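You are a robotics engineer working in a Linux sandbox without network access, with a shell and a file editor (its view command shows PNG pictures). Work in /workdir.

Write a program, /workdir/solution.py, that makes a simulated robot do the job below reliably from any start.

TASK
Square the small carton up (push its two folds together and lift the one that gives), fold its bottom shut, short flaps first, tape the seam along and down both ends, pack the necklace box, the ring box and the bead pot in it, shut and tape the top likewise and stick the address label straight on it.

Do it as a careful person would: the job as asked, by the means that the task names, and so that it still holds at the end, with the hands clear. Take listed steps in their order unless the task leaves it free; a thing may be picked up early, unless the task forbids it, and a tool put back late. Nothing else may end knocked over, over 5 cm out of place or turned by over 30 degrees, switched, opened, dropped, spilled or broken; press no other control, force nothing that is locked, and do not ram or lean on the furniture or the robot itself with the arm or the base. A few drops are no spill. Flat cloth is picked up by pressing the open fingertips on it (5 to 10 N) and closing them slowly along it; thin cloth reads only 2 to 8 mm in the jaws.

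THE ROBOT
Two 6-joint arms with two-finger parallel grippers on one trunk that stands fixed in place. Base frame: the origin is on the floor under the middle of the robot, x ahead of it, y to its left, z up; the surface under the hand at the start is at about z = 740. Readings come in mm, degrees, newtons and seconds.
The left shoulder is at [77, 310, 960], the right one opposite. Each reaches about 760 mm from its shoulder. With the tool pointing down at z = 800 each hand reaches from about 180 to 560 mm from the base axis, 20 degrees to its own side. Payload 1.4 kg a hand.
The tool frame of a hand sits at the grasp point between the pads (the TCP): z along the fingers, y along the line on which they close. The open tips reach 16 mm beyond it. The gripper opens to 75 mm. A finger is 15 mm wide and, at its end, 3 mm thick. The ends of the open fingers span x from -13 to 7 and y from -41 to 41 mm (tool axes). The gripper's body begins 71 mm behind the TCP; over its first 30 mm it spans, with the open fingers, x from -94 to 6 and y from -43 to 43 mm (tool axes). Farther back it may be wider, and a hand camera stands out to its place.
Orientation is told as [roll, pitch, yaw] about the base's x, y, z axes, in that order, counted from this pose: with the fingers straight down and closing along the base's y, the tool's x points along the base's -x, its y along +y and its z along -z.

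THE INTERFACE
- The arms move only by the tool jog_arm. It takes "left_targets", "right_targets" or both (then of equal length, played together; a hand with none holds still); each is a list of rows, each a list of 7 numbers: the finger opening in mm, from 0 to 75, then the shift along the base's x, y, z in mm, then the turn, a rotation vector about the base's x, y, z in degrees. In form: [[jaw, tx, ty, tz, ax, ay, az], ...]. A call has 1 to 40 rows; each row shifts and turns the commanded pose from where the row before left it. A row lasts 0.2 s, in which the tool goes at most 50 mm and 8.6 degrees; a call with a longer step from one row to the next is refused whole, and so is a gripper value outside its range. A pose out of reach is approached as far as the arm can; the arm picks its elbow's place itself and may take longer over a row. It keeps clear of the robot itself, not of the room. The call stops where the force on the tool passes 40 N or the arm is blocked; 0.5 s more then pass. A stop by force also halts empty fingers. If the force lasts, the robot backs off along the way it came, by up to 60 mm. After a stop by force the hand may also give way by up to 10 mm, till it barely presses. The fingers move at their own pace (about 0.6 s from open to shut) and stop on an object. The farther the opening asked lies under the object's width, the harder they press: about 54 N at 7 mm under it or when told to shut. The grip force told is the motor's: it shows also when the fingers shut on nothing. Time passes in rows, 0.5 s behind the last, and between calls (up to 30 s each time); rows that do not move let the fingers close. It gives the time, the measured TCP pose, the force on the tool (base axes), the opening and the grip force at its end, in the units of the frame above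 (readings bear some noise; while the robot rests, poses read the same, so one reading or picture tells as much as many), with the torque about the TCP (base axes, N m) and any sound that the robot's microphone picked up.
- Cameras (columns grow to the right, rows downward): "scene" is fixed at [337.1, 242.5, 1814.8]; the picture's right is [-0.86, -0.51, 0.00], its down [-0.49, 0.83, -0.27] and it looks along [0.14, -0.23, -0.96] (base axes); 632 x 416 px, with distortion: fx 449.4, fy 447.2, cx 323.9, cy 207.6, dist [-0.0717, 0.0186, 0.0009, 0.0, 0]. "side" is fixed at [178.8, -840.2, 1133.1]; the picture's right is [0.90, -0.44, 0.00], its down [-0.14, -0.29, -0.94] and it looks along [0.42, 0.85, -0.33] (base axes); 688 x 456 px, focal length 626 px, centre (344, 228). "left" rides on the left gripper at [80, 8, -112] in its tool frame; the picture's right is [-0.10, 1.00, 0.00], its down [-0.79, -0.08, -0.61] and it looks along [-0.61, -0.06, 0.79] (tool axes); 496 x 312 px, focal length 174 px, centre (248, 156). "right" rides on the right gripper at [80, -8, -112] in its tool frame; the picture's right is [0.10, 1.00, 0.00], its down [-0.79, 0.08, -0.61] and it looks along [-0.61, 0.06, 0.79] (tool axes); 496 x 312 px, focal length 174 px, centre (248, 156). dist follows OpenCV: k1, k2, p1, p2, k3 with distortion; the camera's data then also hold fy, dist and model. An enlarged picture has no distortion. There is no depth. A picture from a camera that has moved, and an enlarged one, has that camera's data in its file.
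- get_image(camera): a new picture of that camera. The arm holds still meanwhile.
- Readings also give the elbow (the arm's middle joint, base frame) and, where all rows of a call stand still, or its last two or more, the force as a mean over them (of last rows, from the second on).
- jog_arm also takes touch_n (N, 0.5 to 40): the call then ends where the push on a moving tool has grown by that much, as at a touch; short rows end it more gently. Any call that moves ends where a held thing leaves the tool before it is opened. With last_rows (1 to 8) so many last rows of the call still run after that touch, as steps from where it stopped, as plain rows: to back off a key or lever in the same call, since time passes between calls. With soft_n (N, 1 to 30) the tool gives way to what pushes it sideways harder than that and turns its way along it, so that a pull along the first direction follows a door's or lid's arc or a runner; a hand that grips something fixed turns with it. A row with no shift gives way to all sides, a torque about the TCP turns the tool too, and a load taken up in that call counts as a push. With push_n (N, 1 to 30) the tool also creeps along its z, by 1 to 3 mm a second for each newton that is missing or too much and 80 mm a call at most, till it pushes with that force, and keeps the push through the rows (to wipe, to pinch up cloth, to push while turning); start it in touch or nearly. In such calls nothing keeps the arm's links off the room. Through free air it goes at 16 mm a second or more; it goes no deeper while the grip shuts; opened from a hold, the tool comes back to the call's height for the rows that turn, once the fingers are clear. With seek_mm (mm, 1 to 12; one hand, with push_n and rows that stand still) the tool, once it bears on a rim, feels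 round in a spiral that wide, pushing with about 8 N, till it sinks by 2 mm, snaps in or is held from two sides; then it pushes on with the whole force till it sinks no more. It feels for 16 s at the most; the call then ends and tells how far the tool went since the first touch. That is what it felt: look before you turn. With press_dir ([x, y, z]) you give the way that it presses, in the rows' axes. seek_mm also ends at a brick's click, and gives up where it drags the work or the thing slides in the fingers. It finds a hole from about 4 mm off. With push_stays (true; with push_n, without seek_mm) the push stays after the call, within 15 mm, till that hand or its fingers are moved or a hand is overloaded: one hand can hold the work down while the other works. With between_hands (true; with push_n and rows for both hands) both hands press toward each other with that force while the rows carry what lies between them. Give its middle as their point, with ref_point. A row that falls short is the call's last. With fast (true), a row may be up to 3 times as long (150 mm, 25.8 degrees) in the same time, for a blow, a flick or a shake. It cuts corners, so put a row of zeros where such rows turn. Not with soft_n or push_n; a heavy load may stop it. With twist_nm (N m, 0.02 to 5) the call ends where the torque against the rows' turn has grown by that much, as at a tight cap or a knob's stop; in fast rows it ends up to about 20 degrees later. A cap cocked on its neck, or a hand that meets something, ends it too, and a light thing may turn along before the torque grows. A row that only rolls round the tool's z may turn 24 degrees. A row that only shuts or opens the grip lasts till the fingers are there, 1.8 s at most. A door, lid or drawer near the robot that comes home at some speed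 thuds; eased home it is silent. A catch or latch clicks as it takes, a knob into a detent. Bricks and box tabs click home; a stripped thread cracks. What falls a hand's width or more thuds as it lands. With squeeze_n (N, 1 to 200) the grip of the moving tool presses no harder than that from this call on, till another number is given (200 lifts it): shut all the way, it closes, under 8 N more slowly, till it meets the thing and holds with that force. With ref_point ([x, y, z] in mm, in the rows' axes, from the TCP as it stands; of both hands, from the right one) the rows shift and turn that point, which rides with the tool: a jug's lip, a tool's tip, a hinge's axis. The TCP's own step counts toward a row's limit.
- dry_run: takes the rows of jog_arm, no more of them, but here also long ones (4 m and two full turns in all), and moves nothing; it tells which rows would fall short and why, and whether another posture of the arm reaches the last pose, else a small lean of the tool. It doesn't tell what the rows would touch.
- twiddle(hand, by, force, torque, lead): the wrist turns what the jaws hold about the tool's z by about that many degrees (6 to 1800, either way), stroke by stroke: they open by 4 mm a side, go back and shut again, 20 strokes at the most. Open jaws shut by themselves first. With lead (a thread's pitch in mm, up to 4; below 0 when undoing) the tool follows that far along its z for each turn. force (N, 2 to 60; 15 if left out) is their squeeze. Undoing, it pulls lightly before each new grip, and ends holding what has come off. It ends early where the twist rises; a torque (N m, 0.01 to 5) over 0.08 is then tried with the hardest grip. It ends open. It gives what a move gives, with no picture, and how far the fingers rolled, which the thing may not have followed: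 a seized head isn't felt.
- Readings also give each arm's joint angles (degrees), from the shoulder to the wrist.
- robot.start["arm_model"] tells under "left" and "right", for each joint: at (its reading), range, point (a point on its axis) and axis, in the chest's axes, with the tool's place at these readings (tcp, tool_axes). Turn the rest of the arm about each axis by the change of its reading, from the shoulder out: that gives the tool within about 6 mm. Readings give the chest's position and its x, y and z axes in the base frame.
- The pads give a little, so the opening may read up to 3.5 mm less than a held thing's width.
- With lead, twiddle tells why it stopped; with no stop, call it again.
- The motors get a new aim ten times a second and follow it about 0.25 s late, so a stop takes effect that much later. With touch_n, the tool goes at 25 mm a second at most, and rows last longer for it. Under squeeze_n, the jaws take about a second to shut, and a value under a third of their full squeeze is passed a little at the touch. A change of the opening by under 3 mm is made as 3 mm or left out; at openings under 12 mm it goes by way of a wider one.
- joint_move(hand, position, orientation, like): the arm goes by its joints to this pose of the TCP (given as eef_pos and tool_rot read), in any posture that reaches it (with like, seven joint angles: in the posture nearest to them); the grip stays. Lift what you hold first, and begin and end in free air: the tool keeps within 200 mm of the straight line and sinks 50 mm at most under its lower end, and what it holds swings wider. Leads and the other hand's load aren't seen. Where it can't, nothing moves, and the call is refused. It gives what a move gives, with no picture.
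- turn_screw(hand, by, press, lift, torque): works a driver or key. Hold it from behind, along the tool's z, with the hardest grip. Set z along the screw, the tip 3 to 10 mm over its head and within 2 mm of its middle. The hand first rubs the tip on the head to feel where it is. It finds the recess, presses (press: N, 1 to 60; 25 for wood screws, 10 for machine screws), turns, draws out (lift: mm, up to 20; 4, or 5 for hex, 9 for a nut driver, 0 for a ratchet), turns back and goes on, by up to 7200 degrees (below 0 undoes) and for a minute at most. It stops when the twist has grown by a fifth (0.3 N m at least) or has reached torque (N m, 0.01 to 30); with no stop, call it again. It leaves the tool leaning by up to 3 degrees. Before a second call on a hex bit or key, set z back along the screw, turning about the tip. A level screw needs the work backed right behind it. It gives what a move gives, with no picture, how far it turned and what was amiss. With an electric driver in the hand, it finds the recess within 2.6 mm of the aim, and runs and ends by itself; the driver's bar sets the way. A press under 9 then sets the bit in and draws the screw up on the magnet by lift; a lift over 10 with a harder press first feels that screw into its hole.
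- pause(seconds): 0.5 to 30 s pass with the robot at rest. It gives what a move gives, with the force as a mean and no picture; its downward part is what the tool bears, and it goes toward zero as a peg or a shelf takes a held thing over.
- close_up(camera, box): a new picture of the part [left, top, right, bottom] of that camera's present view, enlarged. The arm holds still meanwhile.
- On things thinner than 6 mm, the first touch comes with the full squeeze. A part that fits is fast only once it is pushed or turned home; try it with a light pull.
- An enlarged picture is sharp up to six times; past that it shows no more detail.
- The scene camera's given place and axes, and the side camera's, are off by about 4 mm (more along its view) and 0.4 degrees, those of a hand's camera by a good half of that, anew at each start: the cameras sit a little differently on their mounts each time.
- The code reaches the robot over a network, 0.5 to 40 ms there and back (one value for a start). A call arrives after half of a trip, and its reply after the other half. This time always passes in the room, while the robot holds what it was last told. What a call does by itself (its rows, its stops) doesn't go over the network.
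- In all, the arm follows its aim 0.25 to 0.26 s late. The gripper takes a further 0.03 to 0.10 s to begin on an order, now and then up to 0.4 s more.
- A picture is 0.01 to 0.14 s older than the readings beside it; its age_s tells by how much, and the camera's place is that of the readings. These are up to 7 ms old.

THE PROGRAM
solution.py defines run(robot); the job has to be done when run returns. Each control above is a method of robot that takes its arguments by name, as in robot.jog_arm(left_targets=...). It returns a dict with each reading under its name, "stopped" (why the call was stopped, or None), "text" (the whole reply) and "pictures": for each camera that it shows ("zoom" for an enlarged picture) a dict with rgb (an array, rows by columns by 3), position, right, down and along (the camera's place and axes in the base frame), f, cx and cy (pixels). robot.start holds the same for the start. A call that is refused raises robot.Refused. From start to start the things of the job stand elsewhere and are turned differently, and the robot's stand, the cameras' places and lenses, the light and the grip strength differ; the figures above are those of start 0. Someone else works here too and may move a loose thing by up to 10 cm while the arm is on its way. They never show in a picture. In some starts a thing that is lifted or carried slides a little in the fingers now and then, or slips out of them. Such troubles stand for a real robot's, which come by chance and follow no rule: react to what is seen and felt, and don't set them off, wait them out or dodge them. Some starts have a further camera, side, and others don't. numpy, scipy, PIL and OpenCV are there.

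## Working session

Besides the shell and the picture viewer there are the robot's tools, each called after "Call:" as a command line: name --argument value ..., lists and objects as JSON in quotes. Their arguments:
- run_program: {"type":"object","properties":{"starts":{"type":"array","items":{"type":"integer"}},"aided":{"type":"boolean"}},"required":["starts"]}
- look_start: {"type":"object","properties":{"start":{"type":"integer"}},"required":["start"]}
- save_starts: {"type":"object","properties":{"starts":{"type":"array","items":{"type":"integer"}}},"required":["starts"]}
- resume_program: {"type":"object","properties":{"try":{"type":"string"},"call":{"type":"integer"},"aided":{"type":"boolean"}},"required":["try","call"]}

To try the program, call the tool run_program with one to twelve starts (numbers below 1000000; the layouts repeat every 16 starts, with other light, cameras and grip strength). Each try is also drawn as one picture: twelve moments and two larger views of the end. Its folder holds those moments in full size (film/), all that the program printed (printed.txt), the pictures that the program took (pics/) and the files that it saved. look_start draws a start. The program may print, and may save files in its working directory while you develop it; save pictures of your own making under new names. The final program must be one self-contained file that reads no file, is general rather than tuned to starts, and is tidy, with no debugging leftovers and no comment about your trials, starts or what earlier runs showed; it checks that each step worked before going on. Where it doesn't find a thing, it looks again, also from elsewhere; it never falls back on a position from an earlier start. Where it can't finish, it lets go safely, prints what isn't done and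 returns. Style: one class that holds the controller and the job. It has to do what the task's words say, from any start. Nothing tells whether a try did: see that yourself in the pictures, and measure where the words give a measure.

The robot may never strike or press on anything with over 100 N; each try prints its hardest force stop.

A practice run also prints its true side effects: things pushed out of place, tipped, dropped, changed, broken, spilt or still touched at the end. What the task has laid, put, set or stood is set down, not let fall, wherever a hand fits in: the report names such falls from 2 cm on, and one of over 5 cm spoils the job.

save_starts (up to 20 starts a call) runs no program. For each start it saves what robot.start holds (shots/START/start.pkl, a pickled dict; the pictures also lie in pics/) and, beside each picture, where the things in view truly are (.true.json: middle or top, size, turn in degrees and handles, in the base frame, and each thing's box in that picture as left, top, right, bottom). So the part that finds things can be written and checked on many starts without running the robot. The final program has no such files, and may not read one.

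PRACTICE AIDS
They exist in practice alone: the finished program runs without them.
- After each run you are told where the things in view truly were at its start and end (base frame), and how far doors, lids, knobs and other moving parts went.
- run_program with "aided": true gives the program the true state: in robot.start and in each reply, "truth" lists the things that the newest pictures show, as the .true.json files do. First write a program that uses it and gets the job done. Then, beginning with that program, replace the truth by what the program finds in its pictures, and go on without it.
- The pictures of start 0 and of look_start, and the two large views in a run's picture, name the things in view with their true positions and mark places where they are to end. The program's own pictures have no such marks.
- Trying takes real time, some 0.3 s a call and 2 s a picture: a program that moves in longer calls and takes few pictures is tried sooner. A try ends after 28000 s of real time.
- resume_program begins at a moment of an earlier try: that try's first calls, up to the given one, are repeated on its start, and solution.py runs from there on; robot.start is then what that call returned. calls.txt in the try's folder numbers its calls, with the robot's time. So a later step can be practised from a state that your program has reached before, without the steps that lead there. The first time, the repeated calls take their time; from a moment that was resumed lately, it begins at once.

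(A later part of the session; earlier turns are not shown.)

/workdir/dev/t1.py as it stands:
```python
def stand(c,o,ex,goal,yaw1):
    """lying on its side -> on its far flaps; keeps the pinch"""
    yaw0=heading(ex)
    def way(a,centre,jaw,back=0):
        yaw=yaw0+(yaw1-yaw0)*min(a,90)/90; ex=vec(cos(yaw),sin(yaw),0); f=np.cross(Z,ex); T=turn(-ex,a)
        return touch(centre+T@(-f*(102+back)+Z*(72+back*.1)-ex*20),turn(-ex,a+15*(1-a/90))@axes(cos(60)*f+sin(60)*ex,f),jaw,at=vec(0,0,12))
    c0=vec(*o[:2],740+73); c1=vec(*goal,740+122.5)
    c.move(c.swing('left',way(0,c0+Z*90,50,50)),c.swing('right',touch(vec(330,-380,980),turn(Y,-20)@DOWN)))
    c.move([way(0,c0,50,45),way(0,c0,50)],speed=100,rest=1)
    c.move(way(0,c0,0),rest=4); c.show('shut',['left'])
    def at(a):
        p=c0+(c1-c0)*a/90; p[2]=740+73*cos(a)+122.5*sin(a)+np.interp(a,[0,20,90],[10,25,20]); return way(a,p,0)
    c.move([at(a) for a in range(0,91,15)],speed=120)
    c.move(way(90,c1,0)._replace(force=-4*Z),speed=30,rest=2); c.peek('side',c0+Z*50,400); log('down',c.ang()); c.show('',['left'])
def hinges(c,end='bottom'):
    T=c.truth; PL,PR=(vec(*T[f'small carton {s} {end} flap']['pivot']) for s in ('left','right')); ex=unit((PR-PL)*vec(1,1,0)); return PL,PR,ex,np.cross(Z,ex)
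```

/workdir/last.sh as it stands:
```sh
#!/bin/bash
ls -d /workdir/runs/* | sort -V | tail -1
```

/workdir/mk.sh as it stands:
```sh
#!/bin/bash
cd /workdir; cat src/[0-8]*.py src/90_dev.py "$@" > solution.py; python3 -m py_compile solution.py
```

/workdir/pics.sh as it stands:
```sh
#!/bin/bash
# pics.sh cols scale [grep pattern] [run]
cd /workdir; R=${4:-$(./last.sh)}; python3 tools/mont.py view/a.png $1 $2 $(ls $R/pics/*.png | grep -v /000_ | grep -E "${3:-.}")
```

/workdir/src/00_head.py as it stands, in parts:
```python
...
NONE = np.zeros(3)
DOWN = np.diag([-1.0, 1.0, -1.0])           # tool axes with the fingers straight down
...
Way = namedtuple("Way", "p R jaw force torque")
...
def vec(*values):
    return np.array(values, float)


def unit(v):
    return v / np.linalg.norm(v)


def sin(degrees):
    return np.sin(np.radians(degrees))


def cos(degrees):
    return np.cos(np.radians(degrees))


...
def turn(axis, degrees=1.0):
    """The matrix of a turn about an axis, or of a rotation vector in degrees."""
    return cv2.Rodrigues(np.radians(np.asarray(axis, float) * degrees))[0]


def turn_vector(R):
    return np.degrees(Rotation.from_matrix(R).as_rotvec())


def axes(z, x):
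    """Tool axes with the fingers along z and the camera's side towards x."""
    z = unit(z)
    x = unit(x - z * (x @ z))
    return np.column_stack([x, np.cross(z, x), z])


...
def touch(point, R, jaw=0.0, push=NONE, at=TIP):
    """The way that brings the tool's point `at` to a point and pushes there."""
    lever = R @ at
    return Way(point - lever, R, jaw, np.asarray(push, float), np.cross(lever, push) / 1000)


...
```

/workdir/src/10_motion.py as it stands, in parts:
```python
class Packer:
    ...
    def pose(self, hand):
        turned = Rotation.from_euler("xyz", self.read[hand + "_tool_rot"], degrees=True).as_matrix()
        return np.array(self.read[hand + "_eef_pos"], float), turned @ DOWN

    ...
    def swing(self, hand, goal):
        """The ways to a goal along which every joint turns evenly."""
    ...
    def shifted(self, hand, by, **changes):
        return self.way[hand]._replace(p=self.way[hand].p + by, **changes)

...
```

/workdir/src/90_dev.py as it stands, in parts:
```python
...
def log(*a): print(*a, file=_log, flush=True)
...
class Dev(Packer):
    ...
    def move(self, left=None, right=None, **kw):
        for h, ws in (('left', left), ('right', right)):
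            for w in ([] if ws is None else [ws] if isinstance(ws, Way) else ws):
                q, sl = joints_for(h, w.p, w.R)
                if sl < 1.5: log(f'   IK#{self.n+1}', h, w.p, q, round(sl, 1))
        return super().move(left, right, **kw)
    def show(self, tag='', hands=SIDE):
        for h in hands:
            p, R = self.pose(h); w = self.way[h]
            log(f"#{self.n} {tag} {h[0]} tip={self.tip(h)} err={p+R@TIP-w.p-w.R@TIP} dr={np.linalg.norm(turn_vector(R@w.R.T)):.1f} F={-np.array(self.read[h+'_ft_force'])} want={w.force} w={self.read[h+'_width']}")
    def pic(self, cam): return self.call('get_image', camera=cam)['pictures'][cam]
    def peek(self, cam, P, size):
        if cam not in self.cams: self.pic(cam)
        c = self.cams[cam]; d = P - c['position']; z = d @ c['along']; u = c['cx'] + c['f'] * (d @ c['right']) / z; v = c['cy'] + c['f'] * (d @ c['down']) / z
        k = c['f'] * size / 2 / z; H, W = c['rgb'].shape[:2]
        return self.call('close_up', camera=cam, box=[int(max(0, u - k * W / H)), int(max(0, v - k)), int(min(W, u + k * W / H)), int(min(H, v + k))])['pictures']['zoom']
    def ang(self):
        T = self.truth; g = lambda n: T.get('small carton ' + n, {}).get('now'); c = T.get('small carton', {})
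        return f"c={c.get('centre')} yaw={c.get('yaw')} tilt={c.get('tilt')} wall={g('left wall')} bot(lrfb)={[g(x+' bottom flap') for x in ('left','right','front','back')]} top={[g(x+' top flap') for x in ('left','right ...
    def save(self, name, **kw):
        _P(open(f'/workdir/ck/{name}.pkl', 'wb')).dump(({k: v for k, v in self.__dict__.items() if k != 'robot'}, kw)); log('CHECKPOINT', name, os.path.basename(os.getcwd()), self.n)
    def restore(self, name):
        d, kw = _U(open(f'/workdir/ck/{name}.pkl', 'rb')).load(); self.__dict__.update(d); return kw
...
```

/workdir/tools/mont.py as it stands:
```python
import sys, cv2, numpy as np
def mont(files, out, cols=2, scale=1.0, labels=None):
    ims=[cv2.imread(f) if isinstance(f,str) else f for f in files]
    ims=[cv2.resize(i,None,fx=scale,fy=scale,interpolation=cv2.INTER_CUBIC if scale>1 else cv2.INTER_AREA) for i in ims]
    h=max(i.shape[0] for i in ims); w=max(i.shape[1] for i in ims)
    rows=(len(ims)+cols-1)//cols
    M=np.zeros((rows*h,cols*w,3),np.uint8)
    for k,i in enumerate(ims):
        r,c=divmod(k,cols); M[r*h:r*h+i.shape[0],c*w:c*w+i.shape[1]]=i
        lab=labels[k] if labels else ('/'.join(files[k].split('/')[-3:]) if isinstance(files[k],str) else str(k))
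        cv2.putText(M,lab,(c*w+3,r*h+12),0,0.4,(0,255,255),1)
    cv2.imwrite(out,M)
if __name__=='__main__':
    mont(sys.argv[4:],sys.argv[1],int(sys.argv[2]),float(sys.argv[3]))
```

```bash
cd /workdir && cat $(./last.sh)/log.txt; ./pics.sh 6 0.45
```

```text
#43 at l tip=[337.5 -99.9 964.4] err=[-1.9  3.5 -3.1] dr=0.4 F=[-1.2  0.7 -1. ] want=[0. 0. 0.] w=36.0
#43 at r tip=[ 475.  -256.1  960.3] err=[-2.9 -2.9 -0. ] dr=0.4 F=[ 0.1  0.2 -0.5] want=[0. 0. 0.] w=36.0
0 0] yaw=-51.0 tilt=90 wall=78.4 bot(lrfb)=[2.5, 1.6, 0.3, -1.4] top=[0 F [-0.7  1.5 -0.2] err [-2.9  1.3 -2.9]
10 0] yaw=-50.0 tilt=90 wall=78.2 bot(lrfb)=[9.3, 5.8, 0.3, -1.4] top=[0 F [-2.8  2.6 -0.2] err [ 0.8 -1.5 -2.9]
20 0] yaw=-50.0 tilt=90 wall=78.2 bot(lrfb)=[14.4, 11.3, -0.3, -1.4] top=[0 F [-3.   3.2 -1.3] err [ 3.8 -4.6 -2.3]
30 0] yaw=-50.0 tilt=90 wall=78.1 bot(lrfb)=[19.5, 14.5, -1.4, -1.4] top=[0 F [-1.4  2.5 -1.1] err [ 7.9 -8.2 -0.1]
45 0] yaw=-50.0 tilt=90 wall=78.2 bot(lrfb)=[33.0, 19.6, -4.8, -1.4] top=[ F [-3.8  3.2 -4.4] err [ 13.8 -12.3   6. ]
60 0] yaw=-50.0 tilt=90 wall=78.2 bot(lrfb)=[42.7, 22.2, -7.8, -2.0] top=[0 F [-3.3  4.7 -4. ] err [ 19.5 -16.6  14.1]
   !#57 right hand out of reach, approached as far as the arm can: row 3 (row 3: the arm would meet the other arm; short by 4.0 mm and 0.0 degrees)
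75 0] yaw=-50.0 tilt=90 wall=78.5 bot(lrfb)=[51.7, 24.4, -11.1, -2.4] top=[0 F [-3.3  4.9 -6.3] err [ 24.9 -20.7  22.1]
   !#59 right hand out of reach, approached as far as the arm can: row 1 (row 1: the arm would meet the other arm; short by 3.0 mm and 0.0 degrees)
90 0] yaw=-50.0 tilt=90 wall=79.8 bot(lrfb)=[54.4, 26.5, -10.6, -2.2] top=[0 F [-2.6  4.4 -7.3] err [ 26.  -21.4  25.4]
105 0] yaw=-50.0 tilt=90 wall=83.1 bot(lrfb)=[65.4, 34.1, -10.1, -1.5] top=[0 F [-0.4  3.5 -6.9] err [ 33.3 -23.5  36.1]
120 0] yaw=-50.0 tilt=90 wall=87.8 bot(lrfb)=[107.8, 17.9, -0.6, -1.5] top=[ F [ 0.9  1.5 -8.7] err [ 33.2 -20.6  31.7]
135 0] yaw=-50.0 tilt=90 wall=87.7 bot(lrfb)=[139.6, 17.8, -0.6, -1.5] top=[ F [  2.9  -0.7 -14.4] err [ 30.9 -15.5  43.5]
140 0] yaw=-50.0 tilt=90 wall=87.7 bot(lrfb)=[139.1, 15.8, -0.6, -1.5] top=[ F [  4.6  -3.2 -16.8] err [ 32.  -14.7  48. ]
   IK#70 left [ 355.1 -136.3 1048.1] [ 58.   51.5  16.   89.8 111.3  92.4] -1.8
free c=[318.0, -195.0, 861.0] yaw=-46.0 tilt=90 wall=87.2 bot(lrfb)=[80.8, 13.8, -0.6, -1.5] top=[0.2, 0.0, -0.2, 1.1]
CHECKPOINT short2 036_start2 72
```

View /workdir/view/a.png

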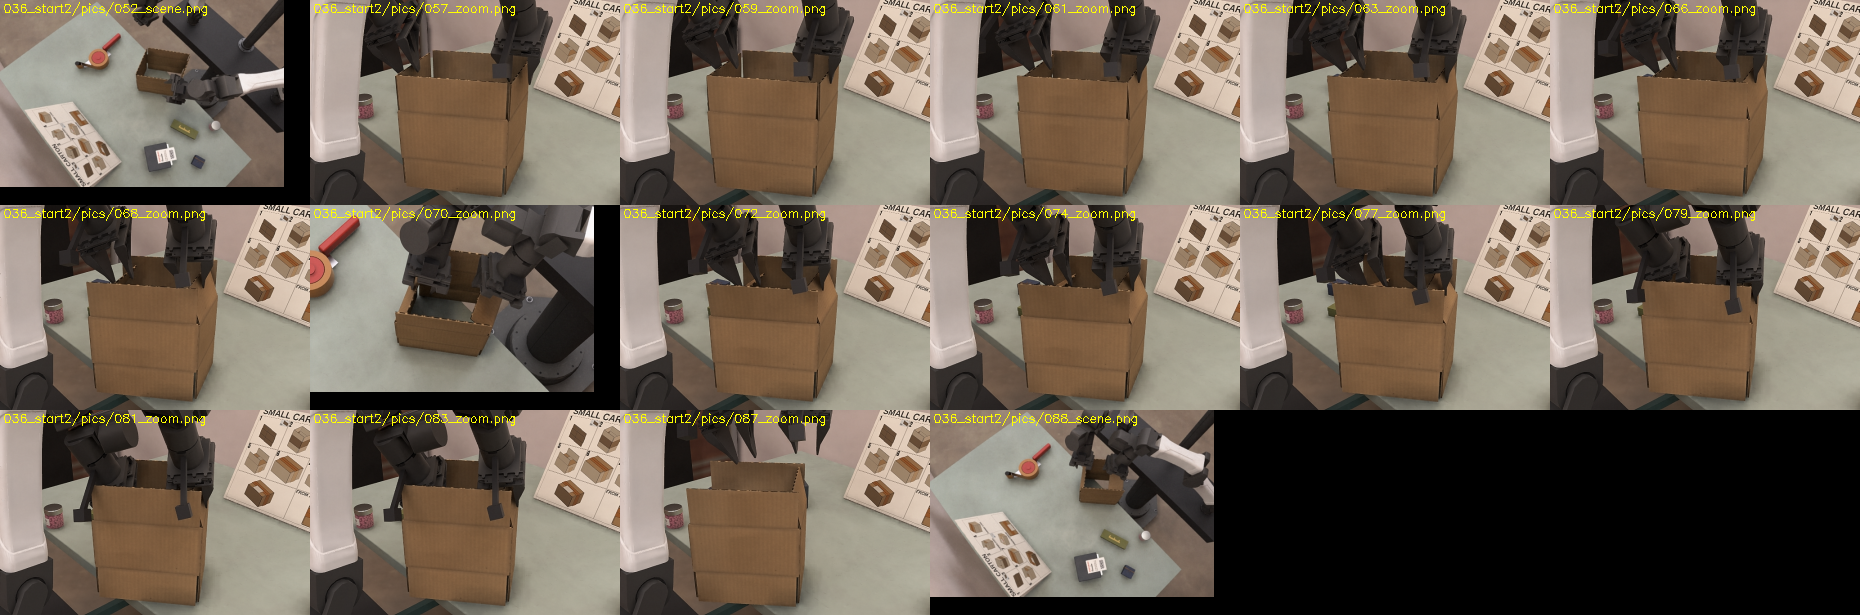

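```bash
cd /workdir && cat > dev/e14.py <<'E'
def run(robot):
    c=Dev(robot); c.restore('up2'); PL,PR,ex,f=hinges(c); o=(PL+PR)/2
    w=turn(Z,c.truth['small carton left wall']['now'])@ex; nn=np.cross(w,Z); AT={}
    def ways(a,r=58,F=0,up=0):
        out=[]; u=unit(nn+(ex-nn)*np.clip(a/45,0,1)); w=np.cross(Z,u)
        for P,s,lean,tilt,off in ((PL,1,30,20,-14),(PR,-1,3,32,14)):
            R=axes(turn(u,tilt)@(-Z*cos(lean)+s*u*sin(lean)),-w); k=np.sign(R[:,1]@u*-s); AT[s]=vec(0,18*k,16)
            d=s*u*sin(a)+Z*cos(a); n=s*u*cos(a)-Z*sin(a)
            out.append(touch(P+d*r-n*3+f*off+Z*up,R,36,n*F,at=AT[s]))
        return out
    def state():
        PL,PR,ex,f=hinges(c); s=''
        for h,P,k in (('left',PL,1),('right',PR,-1)):
            p,R=c.pose(h); d=p+R@AT[k]-P; F=-vec(*c.read[h+'_ft_force']); s+=f' {h[0]}: r={np.hypot(d@ex,d[2]):.0f} a={np.degrees(np.arctan2(k*d@ex,d[2])):.0f} s={d@f:.0f} F={k*F@ex:.1f},{-F[2]:.1f}'
        return s+f' slid={((PL+PR)/2-o)@ex:.0f}'
    L,R=ways(-15,55,0,60); c.move(c.shifted('left',Z*40)); c.move(c.swing('left',L),c.swing('right',R)); c.move(*ways(-15,58),speed=100,rest=1)
    for a,F in ((0,1),(10,3.5),(20,5.5),(30,6),(45,6),(60,6),(75,6),(90,6),(105,5),(120,5),(135,5),(140,7)):
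        c.move(*ways(a,58,F),speed=40,rest=1); c.peek('side' if a!=60 else 'scene',o,400); log(a,c.ang()[24:-28],state())
        if c.truth['small carton left wall']['now']<55: return
    c.move(*zip(*[ways(a,55,0) for a in (120,100,80,60,40)]),speed=60); c.move(*ways(30,55,0,50)); c.peek('side',o,400); c.pic('scene'); log('free',c.ang()); c.save('short2')
E
./mk.sh dev/t1.py dev/e14.py
```

```text
(no output)
```

Call:
resume_program --try "032_start2" --call 40 --aided true

```text
start 2: the program ran to its end; ended at 96 s after 31 calls; force stops 0; side effects: none; picture: runs/037_start2/film.png
truly, at the start (base frame, mm): small carton middle [438.0, -122.0, 742.0], turned -90.0 degrees; necklace box middle [497.0, 101.0, 753.0], turned 110.0 degrees; small carton inside top [394.0, -122.0, 813.0], turned -90.0 degrees; ring box middle [560.0, 265.0, 758.0], turned 19.0 degrees; bead pot middle [370.0, 194.0, 767.0], turned -110.0 degrees; address label middle [660.0, 131.0, 815.0], turned -120.0 degrees; small carton left bottom flap middle [356.0, -91.0, 748.0], turned to 0.0 degrees (shut 90.0, open 0.0); small carton front bottom flap middle [352.0, -122.0, 742.0], turned to 0.0 degrees (shut 90.0, open 0.0); small carton left wall middle [439.0, -92.0, 748.0], turned to 2.0 degrees (shut 90.0, open 0.0); small carton back bottom flap middle [351.0, -261.0, 751.0], turned to 0.0 degrees (shut 90.0, open 0.0); small carton right bottom flap middle [355.0, -292.0, 744.0], turned to -0.0 degrees (shut 90.0, open 0.0); small carton back wall middle [437.0, -262.0, 751.0], turned to 178.0 degrees (shut 90.0, open 0.0); small carton left top flap middle [521.0, -93.0, 748.0], turned to 0.0 degrees (shut 90.0, open 0.0); small carton right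 wall middle [437.0, -293.0, 744.0], turned to 2.0 degrees (shut 90.0, open 0.0); small carton front top flap middle [525.0, -123.0, 742.0], turned to 0.0 degrees (shut 90.0, open 0.0); small carton back top flap middle [524.0, -263.0, 751.0], turned to 0.0 degrees (shut 90.0, open 0.0)
truly, at the end (base frame, mm): small carton middle [350.0, -224.0, 861.0], turned -45.0 degrees; necklace box middle [497.0, 101.0, 753.0], turned 110.0 degrees; small carton inside top [402.0, -174.0, 906.0], turned -45.0 degrees; ring box middle [560.0, 265.0, 758.0], turned 19.0 degrees; bead pot middle [370.0, 194.0, 767.0], turned -110.0 degrees; address label middle [660.0, 131.0, 815.0], turned -120.0 degrees; small carton left bottom flap middle [355.0, -127.0, 917.0], turned to 75.2 degrees (shut 90.0, open 0.0); small carton right bottom flap middle [450.0, -222.0, 912.0], turned to 84.6 degrees (shut 90.0, open 0.0); small carton front bottom flap middle [351.0, -223.0, 948.0], turned to 1.4 degrees (shut 90.0, open 0.0); small carton back bottom flap middle [456.0, -125.0, 948.0], turned to -1.4 degrees (shut 90.0, open 0.0); small carton right wall middle [474.0, -247.0, 861.0], turned to 88.6 degrees (shut 90.0, open 0.0); small carton left wall middle [331.0, -102.0, 861.0], turned to 88.6 degrees (shut 90.0, open 0.0); small carton back wall middle [455.0, -126.0, 861.0], turned to 91.4 degrees (shut 90.0, open 0.0); small carton right top flap middle [474.0, -247.0, 779.0], turned to -0.0 degrees (shut 90.0, open 0.0); small carton left top flap middle [331.0, -102.0, 779.0], turned to 0.2 degrees (shut 90.0, open 0.0); small carton back top flap middle [455.0, -126.0, 775.0], turned to 1.2 degrees (shut 90.0, open 0.0)
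truly, parts that move: small carton left bottom flap turns from 90 (shut) to 0 (open) degrees: 0 at the start, 0 to 132.4 on the way, 75.2 at the end; small carton front bottom flap turns from 90 (shut) to 0 (open) degrees: 0 at the start, 0 to 2.9 on the way, 1.4 at the end; small carton left wall turns from 90 (shut) to 0 (open) degrees: 2 at the start, 2 to 90.6 on the way, 88.6 at the end; small carton back bottom flap turns from 90 (shut) to 0 (open) degrees: 0 at the start, -1.4 to 0 on the way, -1.4 at the end; small carton right bottom flap turns from 90 (shut) to 0 (open) degrees: -0 at the start, -0 to 150.1 on the way, 84.6 at the end; small carton back wall turns from 90 (shut) to 0 (open) degrees: 178 at the start, 89.4 to 178 on the way, 91.4 at the end; small carton left top flap turns from 90 (shut) to 0 (open) degrees: 0 at the start, 0 to 0.2 on the way, 0.2 at the end; small carton right wall turns from 90 (shut) to 0 (open) degrees: 2 at the start, 2 to 90.6 on the way, 88.6 at the end
```

```bash
cd /workdir && cat $(./last.sh)/log.txt
```

```text
0  yaw=-51.0 tilt=90 wall=78.4 bot(lrfb)=[2.9, 1.5, 0.3, -1.4  l: r=60 a=-2 s=-12 F=2.6,-0.1 r: r=55 a=-2 s=10 F=2.1,0.0 slid=-1
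10  yaw=-47.0 tilt=90 wall=85.9 bot(lrfb)=[11.8, 8.5, 0.3, -1.  l: r=61 a=10 s=-12 F=4.0,-0.7 r: r=53 a=6 s=11 F=4.2,-0.4 slid=-4
20  yaw=-45.0 tilt=90 wall=89.4 bot(lrfb)=[25.7, 13.2, 0.3, -1.  l: r=61 a=25 s=-10 F=5.6,0.7 r: r=54 a=12 s=11 F=4.6,2.6 slid=-8
30  yaw=-45.0 tilt=90 wall=89.4 bot(lrfb)=[37.0, 22.4, 0.3, -1.  l: r=61 a=35 s=-10 F=5.0,1.1 r: r=54 a=20 s=11 F=3.6,3.1 slid=-8
45  yaw=-45.0 tilt=90 wall=89.7 bot(lrfb)=[54.6, 44.6, 0.3, -1.  l: r=59 a=51 s=-9 F=3.5,1.4 r: r=53 a=42 s=10 F=1.3,3.3 slid=-8
60  yaw=-45.0 tilt=90 wall=89.7 bot(lrfb)=[69.5, 64.9, 0.3, -1.4  l: r=59 a=65 s=-9 F=2.5,3.5 r: r=52 a=58 s=10 F=3.1,3.1 slid=-9
75  yaw=-46.0 tilt=90 wall=90.5 bot(lrfb)=[88.9, 84.6, 0.3, -1.4  l: r=57 a=83 s=-8 F=0.5,3.3 r: r=50 a=77 s=10 F=2.4,3.9 slid=-9
90  yaw=-46.0 tilt=90 wall=90.6 bot(lrfb)=[110.4, 101.0, 0.3, -1.4  l: r=56 a=104 s=-8 F=-0.4,3.1 r: r=48 a=92 s=10 F=1.8,4.6 slid=-9
105  yaw=-46.0 tilt=90 wall=90.6 bot(lrfb)=[129.2, 116.8, 0.3, -1.4  l: r=56 a=122 s=-8 F=-2.4,2.9 r: r=45 a=107 s=9 F=-0.6,3.6 slid=-8
120  yaw=-46.0 tilt=90 wall=90.5 bot(lrfb)=[132.4, 137.5, 0.3, -1.4  l: r=58 a=127 s=-8 F=-0.7,5.1 r: r=47 a=130 s=8 F=-1.1,2.6 slid=-8
135  yaw=-46.0 tilt=90 wall=90.6 bot(lrfb)=[130.0, 141.9, 0.7, -1.  l: r=58 a=125 s=-8 F=-2.3,6.9 r: r=47 a=136 s=7 F=-5.6,6.2 slid=-8
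140  yaw=-46.0 tilt=90 wall=90.6 bot(lrfb)=[129.3, 150.1, 2.9, -1.  l: r=58 a=127 s=-10 F=-3.5,6.8 r: r=44 a=146 s=5 F=-5.5,8.3 slid=-9
free c=[350.0, -224.0, 861.0] yaw=-45.0 tilt=90 wall=88.6 bot(lrfb)=[75.2, 84.6, 1.4, -1.4] top=[0.2, -0.0, 0.7, 1.2]
CHECKPOINT short2 037_start2 71
```

```bash
cd /workdir && cat >> dev/t1.py <<'E'
def top(c,end='bottom'):
    PL,PR,ex,f=hinges(c,end); return (PL+PR)/2+Z*7,ex,f
def longs(c,o,ex,f,steps=((0,1),(10,5),(20,7.5),(30,7.5),(45,6),(60,5),(75,5))):
    RL=axes(turn(ex,-18)@(-Z*cos(40)+ex*sin(40)),-ex); RR=axes(turn(ex,35)@-Z,-ex)
    def ways(a,r=54,F=0,up=0):
        out=[]
        for s,R in ((-1,RL),(1,RR)):
            d=s*f*sin(a)+Z*cos(a); n=s*f*cos(a)-Z*sin(a)
            out.append(touch(o-Z*3.5-s*f*70+d*r-n*6+Z*up-s*ex*-max(0,a-45)*.5,R,0,n*F))
        return out
    L,R=ways(-18,55,0,50); c.move(c.swing('left',L),c.swing('right',R)); c.move(*ways(-18,55),speed=100,rest=1); c.show('at')
    for a,F in steps:
        c.move(*ways(a,55,F),speed=40,rest=1); c.peek('side' if a!=45 else 'scene',o,400); log(a,c.ang()[:-20],-vec(*c.read['right_ft_force']))
    c.move(*zip(*[ways(a,55,0) for a in (60,40,20)]),speed=60); c.move(*ways(10,55,0,40)); c.peek('side',o,400); log('free',c.ang())
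def hold(c,o,ex,f,at=-55,V=12):
    R=axes(-Z*cos(35)+ex*sin(35),-ex); w=lambda h,jaw,F=0:touch(o+ex*at+Z*h,R,jaw,-Z*F)
    c.move(c.swing('left',w(70,75)),c.swing('right',touch(vec(380,-450,920),turn(Y,-20)@DOWN,50)))
    c.move([w(40,75),w(20,75,6),w(12,50,8),w(0,40,V)],speed=40,rest=2); c.peek('side',o,400); log('held',c.ang()); c.show('',['left'])
def grip(beta,flip,X):
    z=vec(sin(beta),cos(beta),0); y=-Z if flip else Z
    return vec(X,8,35),np.column_stack([np.cross(y,z),y,z])
def gun_axes(sx,e):
    Xg=sx*cos(e)-Z*sin(e); Yg=np.cross(Z,sx); return np.column_stack([Xg,Yg,np.cross(Xg,Yg)])
def gun_rest(t):
    Q=turn(Z,t['yaw']); return vec(*t['centre'])+Q@vec(142,-52,0),np.column_stack([Q@X,-Z,Q@Y])
def gun_way(g,roller,G,push=NONE,W=4.7,jaw=0):
    p=roller+G@g[0]; return Way(p,G@g[1],jaw,push+W*Z,(np.cross(roller-p,push)+np.cross(roller+G@vec(-130,0,45)-p,W*Z))/1000)
def take_gun(c):
    c.pic('right'); o,G=gun_rest(c.truth['red tape gun']); g=grip(10,0,-195); w=lambda h,jaw,W=0,G=G,o=o:gun_way(g,o+Z*h,G,W=W,jaw=jaw)
    c.move(right=c.swing('right',w(70,55))); c.move(right=w(-2,55),speed=100); c.move(right=w(-2,0),rest=4); c.move(right=w(22,0,4.7),speed=50)
    G2=turn(Z,35)@G; o2=o+G@g[0]-G2@g[0]; c.move(right=w(22,0,4.7,G2,o2)); c.move(right=w(0,0,2,G2,o2),speed=30); c.move(right=w(0,55,0,G2,o2),rest=3); c.move(right=w(80,55,0,G2,o2))
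    c.pic('right'); o,G=gun_rest(c.truth['red tape gun']); g=grip(15,1,-190); w=lambda h,jaw,W=0:gun_way(g,o+Z*h,G,W=W,jaw=jaw)
    c.move(right=c.swing('right',w(80,55))); c.move(right=w(-3,55),speed=100); c.move(right=w(-3,0),rest=4); c.show('grip',['right'])
    c.pic('right'); o,G=gun_rest(c.truth['red tape gun']); p,R=c.pose('right'); g=(G.T@(p-o),G.T@R); log('g',g[0],turn_vector(g[1]@grip(15,1,0)[1].T))
    c.move(right=gun_way(g,o+Z*120,G),speed=100); return g
E
cat > dev/e16.py <<'E'
def run(robot):
    c=Dev(robot); c.restore('short2'); o,ex,f=top(c); longs(c,o,ex,f); c.pic('scene'); o,ex,f=top(c); c.save('long2')
    hold(c,o,ex,f); g=take_gun(c); c.pic('scene'); log(c.ang()); c.save('gun2',g=g)
E
./mk.sh dev/t1.py dev/e16.py
```

```text
(no output)
```

Call:
resume_program --try "037_start2" --call 71 --aided true

```text
start 2: the program ran to its end; ended at 147 s after 39 calls; force stops 0; side effects: order carton back bottom is still touched; order carton right bottom is still touched; order gun is still touched; picture: runs/038_start2/film.png
truly, at the start (base frame, mm): small carton middle [438.0, -122.0, 742.0], turned -90.0 degrees; necklace box middle [497.0, 101.0, 753.0], turned 110.0 degrees; small carton inside top [394.0, -122.0, 813.0], turned -90.0 degrees; ring box middle [560.0, 265.0, 758.0], turned 19.0 degrees; bead pot middle [370.0, 194.0, 767.0], turned -110.0 degrees; address label middle [660.0, 131.0, 815.0], turned -120.0 degrees; small carton left bottom flap middle [356.0, -91.0, 748.0], turned to 0.0 degrees (shut 90.0, open 0.0); small carton front bottom flap middle [352.0, -122.0, 742.0], turned to 0.0 degrees (shut 90.0, open 0.0); small carton left wall middle [439.0, -92.0, 748.0], turned to 2.0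 degrees (shut 90.0, open 0.0); small carton back bottom flap middle [351.0, -261.0, 751.0], turned to 0.0 degrees (shut 90.0, open 0.0); small carton right bottom flap middle [355.0, -292.0, 744.0], turned to -0.0 degrees (shut 90.0, open 0.0); small carton back wall middle [437.0, -262.0, 751.0], turned to 178.0 degrees (shut 90.0, open 0.0); small carton left top flap middle [521.0, -93.0, 748.0], turned to 0.0 degrees (shut 90.0, open 0.0); small carton right wall middle [437.0, -293.0, 744.0], turned to 2.0 degrees (shut 90.0, open 0.0); small carton front top flap middle [525.0, -123.0, 742.0], turned to 0.0 degrees (shut 90.0, open 0.0); small carton back top flap middle [524.0, -263.0, 751.0], turned to 0.0 degrees (shut 90.0, open 0.0)
truly, at the end (base frame, mm): small carton middle [322.0, -276.0, 866.0], turned 33.0 degrees; necklace box middle [497.0, 101.0, 753.0], turned 110.0 degrees; small carton inside top [271.0, -214.0, 891.0], turned 33.0 degrees; ring box middle [560.0, 265.0, 758.0], turned 19.0 degrees; bead pot middle [370.0, 194.0, 767.0], turned -110.0 degrees; address label middle [660.0, 131.0, 815.0], turned -120.0 degrees; red tape gun middle [526.0, -482.0, 884.0], turned 41.0 degrees; small carton right bottom flap middle [322.0, -178.0, 921.0], turned to 85.3 degrees (shut 90.0, open 0.0); small carton right wall middle [372.0, -161.0, 889.0], turned to 87.4 degrees (shut 90.0, open 0.0); small carton back bottom flap middle [226.0, -151.0, 916.0], turned to 3.4 degrees (shut 90.0, open 0.0); small carton back wall middle [262.0, -149.0, 837.0], turned to 92.6 degrees (shut 90.0, open 0.0); small carton right top flap middle [407.0, -162.0, 814.0], turned to -0.0 degrees (shut 90.0, open 0.0); small carton front bottom flap middle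 [285.0, -276.0, 944.0], turned to 1.2 degrees (shut 90.0, open 0.0); small carton back top flap middle [299.0, -150.0, 759.0], turned to 0.9 degrees (shut 90.0, open 0.0); small carton left bottom flap middle [216.0, -248.0, 878.0], turned to 74.5 degrees (shut 90.0, open 0.0); small carton left wall middle [212.0, -264.0, 814.0], turned to 87.4 degrees (shut 90.0, open 0.0)
truly, parts that move: small carton left bottom flap turns from 90 (shut) to 0 (open) degrees: 0 at the start, 0 to 132.4 on the way, 74.5 at the end; small carton front bottom flap turns from 90 (shut) to 0 (open) degrees: 0 at the start, 0 to 14.2 on the way, 1.2 at the end; small carton left wall turns from 90 (shut) to 0 (open) degrees: 2 at the start, 2 to 90.6 on the way, 87.4 at the end; small carton back bottom flap turns from 90 (shut) to 0 (open) degrees: 0 at the start, -1.4 to 17.6 on the way, 3.4 at the end; small carton right bottom flap turns from 90 (shut) to 0 (open) degrees: -0 at the start, -0 to 150.1 on the way, 85.3 at the end; small carton back wall turns from 90 (shut) to 0 (open) degrees: 178 at the start, 89.4 to 178 on the way, 92.6 at the end; small carton left top flap turns from 90 (shut) to 0 (open) degrees: 0 at the start, 0 to 0.2 on the way, 0.2 at the end; small carton right wall turns from 90 (shut) to 0 (open) degrees: 2 at the start, 2 to 90.6 on the way, 87.4 at the end
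```

```bash
cd /workdir && cat $(./last.sh)/log.txt; ./pics.sh 5 0.5
```

```text
#73 at l tip=[ 468.3 -108.5  956.9] err=[-0.2  0.9 -5.1] dr=0.6 F=[-0.8  0.2 -0.8] want=[0. 0. 0.] w=0.0
#73 at r tip=[ 335.1 -240.   962.8] err=[-1.4 -0.4  0.8] dr=0.4 F=[-0.3  0.5 -1.4] want=[0. 0. 0.] w=0.0
0 c=[349.0, -225.0, 861.0] yaw=-44.0 tilt=90 wall=87.4 bot(lrfb)=[75.2, 84.6, 1.3, -0.3] top=[ [1.5 0.3 1.1]
10 c=[348.0, -226.0, 861.0] yaw=-45.0 tilt=90 wall=89.2 bot(lrfb)=[75.5, 84.6, 8.8, 8.3] top=[ [ 3.7  2.8 -0.1]
20 c=[350.0, -226.0, 861.0] yaw=-45.0 tilt=90 wall=90.1 bot(lrfb)=[75.8, 84.6, 13.0, 11.2] top=[ [ 6.8  7.6 -3.2]
30 c=[353.0, -223.0, 861.0] yaw=-45.0 tilt=90 wall=90.4 bot(lrfb)=[76.0, 84.6, 14.2, 10.3] top=[0 [ 6.3  7.  -4.2]
45 c=[355.0, -220.0, 861.0] yaw=-45.0 tilt=90 wall=89.9 bot(lrfb)=[76.0, 84.6, 11.4, 12.1] top=[0 [ 6.7  6.4 -4. ]
60 c=[355.0, -218.0, 861.0] yaw=-45.0 tilt=90 wall=89.3 bot(lrfb)=[76.2, 84.6, 5.7, 14.8] top=[0 [ 7.   7.3 -4.8]
75 c=[357.0, -216.0, 861.0] yaw=-45.0 tilt=90 wall=88.6 bot(lrfb)=[76.1, 84.6, 1.7, 17.6] top=[0. [  8.5   6.5 -11.2]
free c=[340.0, -227.0, 940.0] yaw=-38.0 tilt=99 wall=87.9 bot(lrfb)=[75.1, 84.3, 1.6, 9.0] top=[0.2, -0.0, -0.7, 0.9]
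CHECKPOINT long2 038_start2 91
   IK#92 left [ 379.1 -134.2 1046.9] [53.3 48.9 22.9 72.5 92.6 14.6] 0.8
   IK#92 left [ 344.5 -131.1 1062.8] [ 58.9  50.8  13.8  82.2 101.8  17.3] 0.0
held c=[322.0, -277.0, 866.0] yaw=33.0 tilt=102 wall=87.4 bot(lrfb)=[74.6, 84.7, 1.3, 3.4] top=[0.2, -0.0, 0.4, 1.0]
#94  l tip=[ 330.1 -106.   922.2] err=[-22.1  31.6 -58.3] dr=13.1 F=[-0.7  0.8 -2.5] want=[  0.   0. -12.] w=39.6
#107 grip r tip=[ 506.4 -528.3  747. ] err=[ 0.4 -3.7  4.5] dr=0.6 F=[ 1.1 -0.8 -1.1] want=[0. 0. 0.] w=21.8
g [-192.3    6.5   30.2] [-0.6  1.1  0.1]
c=[322.0, -276.0, 866.0] yaw=33.0 tilt=102 wall=87.4 bot(lrfb)=[74.5, 85.3, 1.2, 3.4] top=[0.2, -0.0, 0.4, 0.9]
CHECKPOINT gun2 038_start2 110
```

View /workdir/view/a.png

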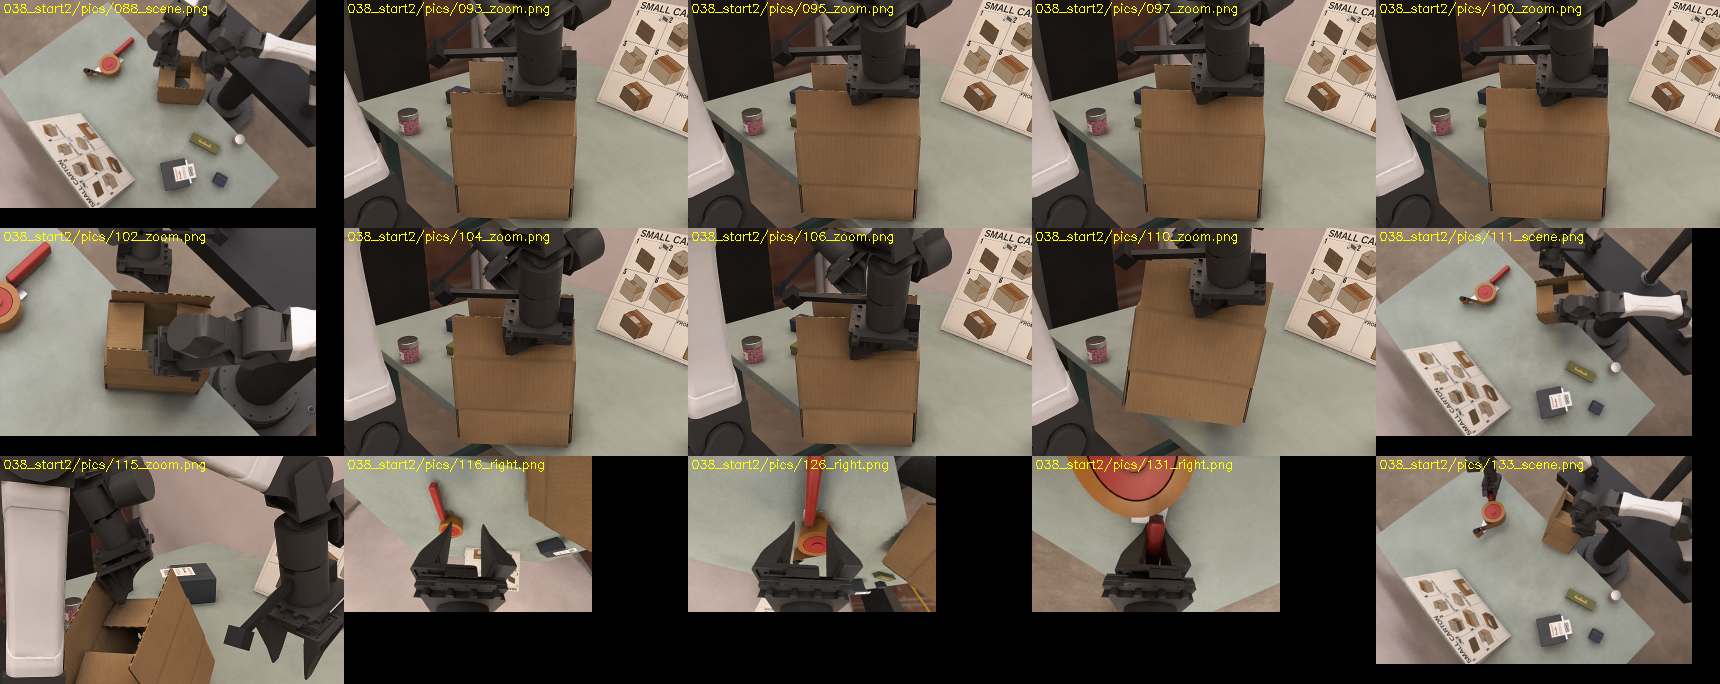

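```bash
cd /workdir && cat >> dev/t1.py <<'E'
def longs(c,o,ex,f):
    RH=axes(turn(ex,33)@-Z,-f); hold=lambda h:touch(o-f*12+Z*h,RH,75)
    def pinch(s,a,jaw,V=0,back=0,M=0):
        T=turn(ex,s*a); z=-Z*cos(60)+ex*sin(60); R=T@axes(z,-Z)
        w=touch(o-Z*3.5+s*f*70+T@(Z*54+s*f*2-z*back)-ex*62,R,jaw,-Z*V,at=vec(0,0,12)); return w._replace(torque=w.torque+s*ex*M)
    c.move(c.swing('left',pinch(1,0,45,0,70)),c.swing('right',hold(110))); c.move(pinch(1,0,45),hold(-10),speed=100,rest=1); c.peek('scene',o,400); log('at',c.ang()[:-20]); c.show()
    c.move(pinch(1,0,0),rest=3); c.move(pinch(1,0,0,7),speed=40)
    c.move([pinch(1,a,0,7,0,M) for a,M in ((15,.3),(30,.15),(45,0))],speed=60,spin=30,rest=1); c.peek('side',o,400); log(45,c.ang()[:-20]); c.show()
    c.move(right=[touch(o-f*30+Z*110,RH,75),touch(vec(380,-450,1000),turn(Y,-20)@DOWN,50)])
    c.move([pinch(1,a,0,5) for a in (60,80)],speed=60,spin=30,rest=2); c.peek('side',o,400); log(80,c.ang()[:-20]); c.show('',['left'])
    c.move([pinch(1,60,0,3),pinch(1,42,0,0)]); c.move(pinch(1,42,40),rest=1); c.move(pinch(1,42,40,0,70)); c.peek('scene',o,400); log('free',c.ang()[:-20])
    c.move([pinch(-1,0,45,0,70),pinch(-1,0,45)],speed=120,rest=1); c.move(pinch(-1,0,0),rest=3); c.move(pinch(-1,0,0,7),speed=40)
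    c.move([pinch(-1,a,0,V,0,M) for a,V,M in ((15,7,.3),(30,7,.15),(45,7,0),(60,5,0),(80,5,0))],speed=60,spin=30,rest=2); c.peek('side',o,400); log(80,c.ang()[:-20]); c.show('',['left'])
    c.move([pinch(-1,60,0,3),pinch(-1,42,0,0)]); c.move(pinch(-1,42,30),rest=1); c.move(pinch(-1,42,30,0,70)); c.peek('scene',o,400); log('free',c.ang()[:-20])
E
./mk.sh dev/t1.py dev/e16.py
```

```text
(no output)
```

Call:
resume_program --try "037_start2" --call 71 --aided true

```text
start 2: the program ran to its end; ended at 163 s after 43 calls; force stops 0; side effects: order gun is still touched; order carton left bottom is still touched; order carton right bottom is still touched; picture: runs/039_start2/film.png
truly, at the start (base frame, mm): small carton middle [438.0, -122.0, 742.0], turned -90.0 degrees; necklace box middle [497.0, 101.0, 753.0], turned 110.0 degrees; small carton inside top [394.0, -122.0, 813.0], turned -90.0 degrees; ring box middle [560.0, 265.0, 758.0], turned 19.0 degrees; bead pot middle [370.0, 194.0, 767.0], turned -110.0 degrees; address label middle [660.0, 131.0, 815.0], turned -120.0 degrees; small carton left bottom flap middle [356.0, -91.0, 748.0], turned to 0.0 degrees (shut 90.0, open 0.0); small carton front bottom flap middle [352.0, -122.0, 742.0], turned to 0.0 degrees (shut 90.0, open 0.0); small carton left wall middle [439.0, -92.0, 748.0], turned to 2.0 degrees (shut 90.0, open 0.0); small carton back bottom flap middle [351.0, -261.0, 751.0], turned to 0.0 degrees (shut 90.0, open 0.0); small carton right bottom flap middle [355.0, -292.0, 744.0], turned to -0.0 degrees (shut 90.0, open 0.0); small carton back wall middle [437.0, -262.0, 751.0], turned to 178.0 degrees (shut 90.0, open 0.0); small carton left top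 flap middle [521.0, -93.0, 748.0], turned to 0.0 degrees (shut 90.0, open 0.0); small carton right wall middle [437.0, -293.0, 744.0], turned to 2.0 degrees (shut 90.0, open 0.0); small carton front top flap middle [525.0, -123.0, 742.0], turned to 0.0 degrees (shut 90.0, open 0.0); small carton back top flap middle [524.0, -263.0, 751.0], turned to 0.0 degrees (shut 90.0, open 0.0)
truly, at the end (base frame, mm): small carton middle [295.0, -141.0, 857.0], turned -68.0 degrees; necklace box middle [497.0, 101.0, 753.0], turned 110.0 degrees; small carton inside top [358.0, -112.0, 906.0], turned -68.0 degrees; ring box middle [560.0, 265.0, 758.0], turned 19.0 degrees; bead pot middle [370.0, 194.0, 767.0], turned -110.0 degrees; address label middle [660.0, 131.0, 815.0], turned -120.0 degrees; small carton left bottom flap middle [333.0, -52.0, 894.0], turned to 108.6 degrees (shut 90.0, open 0.0); red tape gun middle [527.0, -480.0, 883.0], turned 42.0 degrees; small carton back wall middle [429.0, -89.0, 866.0], turned to 91.8 degrees (shut 90.0, open 0.0); small carton right bottom flap middle [385.0, -175.0, 911.0], turned to 89.7 degrees (shut 90.0, open 0.0); small carton left wall middle [324.0, -21.0, 857.0], turned to 88.2 degrees (shut 90.0, open 0.0); small carton front bottom flap middle [301.0, -134.0, 942.0], turned to 20.3 degrees (shut 90.0, open 0.0); small carton back bottom flap middle [417.0, -90.0, 951.0], turned to 11.4 degrees (shut 90.0, open 0.0); small carton right wall middle [401.0, -209.0, 866.0], turned to 88.2 degrees (shut 90.0, open 0.0); small carton front top flap middle [302.0, -142.0, 771.0], turned to 0.9 degrees (shut 90.0, open 0.0); small carton back top flap middle [435.0, -91.0, 779.0], turned to 1.2 degrees (shut 90.0,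 open 0.0)
truly, parts that move: small carton left bottom flap turns from 90 (shut) to 0 (open) degrees: 0 at the start, 0 to 108.8 on the way, 108.6 at the end; small carton front bottom flap turns from 90 (shut) to 0 (open) degrees: 0 at the start, -1.5 to 53.4 on the way, 20.3 at the end; small carton left wall turns from 90 (shut) to 0 (open) degrees: 2 at the start, 2 to 92.6 on the way, 88.2 at the end; small carton back bottom flap turns from 90 (shut) to 0 (open) degrees: 0 at the start, -1.4 to 53.4 on the way, 11.4 at the end; small carton right bottom flap turns from 90 (shut) to 0 (open) degrees: -0 at the start, -0 to 95.8 on the way, 89.7 at the end; small carton back wall turns from 90 (shut) to 0 (open) degrees: 178 at the start, 87.4 to 178 on the way, 91.8 at the end; small carton left top flap turns from 90 (shut) to 0 (open) degrees: 0 at the start, 0 to 1.5 on the way, 1.5 at the end; small carton right wall turns from 90 (shut) to 0 (open) degrees: 2 at the start, 2 to 92.6 on the way, 88.2 at the end
```

```bash
cd /workdir && cat $(./last.sh)/log.txt; ./pics.sh 5 0.5 'zoom|scene'
```

```text
at c=[350.0, -224.0, 861.0] yaw=-45.0 tilt=90 wall=88.6 bot(lrfb)=[96.6, 95.7, 1.2, -1.4] top=[
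#74  l tip=[410.9 -78.7 962.2] err=[-1.7  3.5 -1.3] dr=0.2 F=[-0.6  0.6 -0.8] want=[0. 0. 0.] w=45.2
#74  r tip=[ 394.9 -180.7  910.1] err=[0.9 2.2 5.1] dr=1.0 F=[-0.   0.6 -2.7] want=[0. 0. 0.] w=75.0
45 c=[350.0, -224.0, 861.0] yaw=-45.0 tilt=90 wall=87.4 bot(lrfb)=[96.8, 95.8, 1.1, 45.2] top=[
#78  l tip=[ 385.4 -107.3  945. ] err=[-0.6  1.2 -4.7] dr=1.4 F=[-0.2 -1.2 -5.4] want=[ 0.  0. -7.] w=2.4
#78  r tip=[ 395.  -180.7  909.9] err=[1.1 2.3 4.9] dr=1.0 F=[ 0.5 -0.2 -1.7] want=[0. 0. 0.] w=75.0
80 c=[342.0, -255.0, 866.0] yaw=-50.0 tilt=71 wall=87.3 bot(lrfb)=[85.1, 88.7, -0.5, 53.4] top=[0
#81  l tip=[ 355.5 -149.8  962.7] err=[-19.5 -30.4  40.2] dr=13.8 F=[  8.7  -1.9 -14.2] want=[ 0.  0. -5.] w=2.8
free c=[353.0, -235.0, 861.0] yaw=-42.0 tilt=90 wall=87.4 bot(lrfb)=[78.8, 87.9, -0.5, 27.2] top=[
80 c=[387.0, -251.0, 922.0] yaw=-43.0 tilt=111 wall=92.6 bot(lrfb)=[85.1, 88.7, 53.4, 0.6] top=[
#90  l tip=[ 371. -144.  966.] err=[23.2  2.2 43.5] dr=11.8 F=[ -1.2  -4.3 -11.3] want=[ 0.  0. -5.] w=2.4
free c=[363.0, -232.0, 861.0] yaw=-50.0 tilt=90 wall=87.7 bot(lrfb)=[87.7, 86.1, 26.5, 11.2] top=[
CHECKPOINT long2 039_start2 95
held c=[295.0, -141.0, 857.0] yaw=-68.0 tilt=86 wall=88.1 bot(lrfb)=[108.8, 89.1, 20.3, 11.4] top=[1.5, -0.0, 1.0, 1.3]
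#98  l tip=[ 356.4 -109.8  855.3] err=[-27.6  35.7 -59.7] dr=12.8 F=[-0.3 -0.1 -1. ] want=[  0.   0. -12.] w=39.6
#111 grip r tip=[ 507.6 -526.3  747.2] err=[ 0.5 -1.7  4.7] dr=0.7 F=[ 0.5 -0.7 -1.4] want=[0. 0. 0.] w=21.8
g [-192.6    6.3   30.9] [-0.7  1.8  0.2]
c=[295.0, -141.0, 857.0] yaw=-68.0 tilt=87 wall=88.2 bot(lrfb)=[108.6, 89.7, 20.3, 11.4] top=[1.5, -0.0, 0.9, 1.2]
CHECKPOINT gun2 039_start2 114
```

View /workdir/view/a.png

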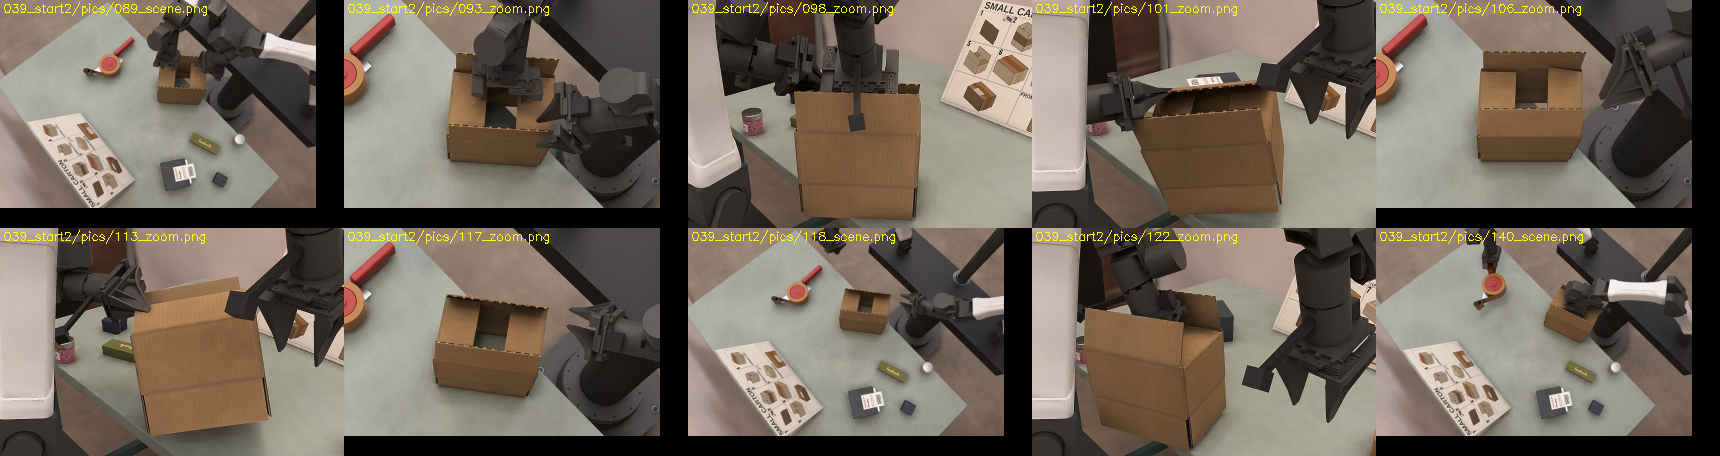

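```bash
cd /workdir && cat > dev/e17.py <<'E'
def run(robot):
    c=Dev(robot); c.restore('short2'); o,ex,f=top(c)
    RH=axes(turn(ex,28)@-Z,-f); hold=lambda h,k=-12:touch(o+f*k+Z*h,RH,75)
    def pinch(s,a,jaw,V=0,back=0,M=0):
        T=turn(ex,s*a); z=-Z*cos(60)+ex*sin(60); R=T@axes(z,-Z)
        w=touch(o-Z*3.5+s*f*70+T@(Z*54+s*f*2-z*back)-ex*62,R,jaw,-Z*V,at=vec(0,0,12)); return w._replace(torque=w.torque+s*ex*M)
    c.move(c.swing('left',pinch(1,0,45,0,70)),c.swing('right',hold(110))); c.move(pinch(1,0,45),[hold(30,-20),hold(-10,-32)],speed=100,rest=1)
    c.move(pinch(1,0,0),rest=3); c.move(pinch(1,0,0,7),speed=40)
    c.move([pinch(1,a,0,7,0,M) for a,M in ((15,.3),(30,.15),(45,0))],speed=60,spin=30,rest=1)
    for a in (52,60,70,80):
        c.move(pinch(1,a,0,5),speed=60,spin=30,rest=1); c.peek('side',o-ex*80,200); log(a,c.ang()[:-20]); c.show('',['left'])
    c.move(right=[touch(o-f*50+Z*110,RH,75),touch(vec(380,-450,1000),turn(Y,-20)@DOWN,50)]); c.peek('scene',o,200); log('off',c.ang()[:-20])
    for a in (60,42):
        c.move(pinch(1,a,0,2),rest=1); c.peek('scene',o,200); log(a,c.ang()[:-20])
    for a in (60,80):
        c.move(pinch(1,a,0,5),speed=60,spin=30,rest=1); c.peek('scene',o,200); log(a,c.ang()[:-20])
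E
./mk.sh dev/t1.py dev/e17.py
```

```text
(no output)
```

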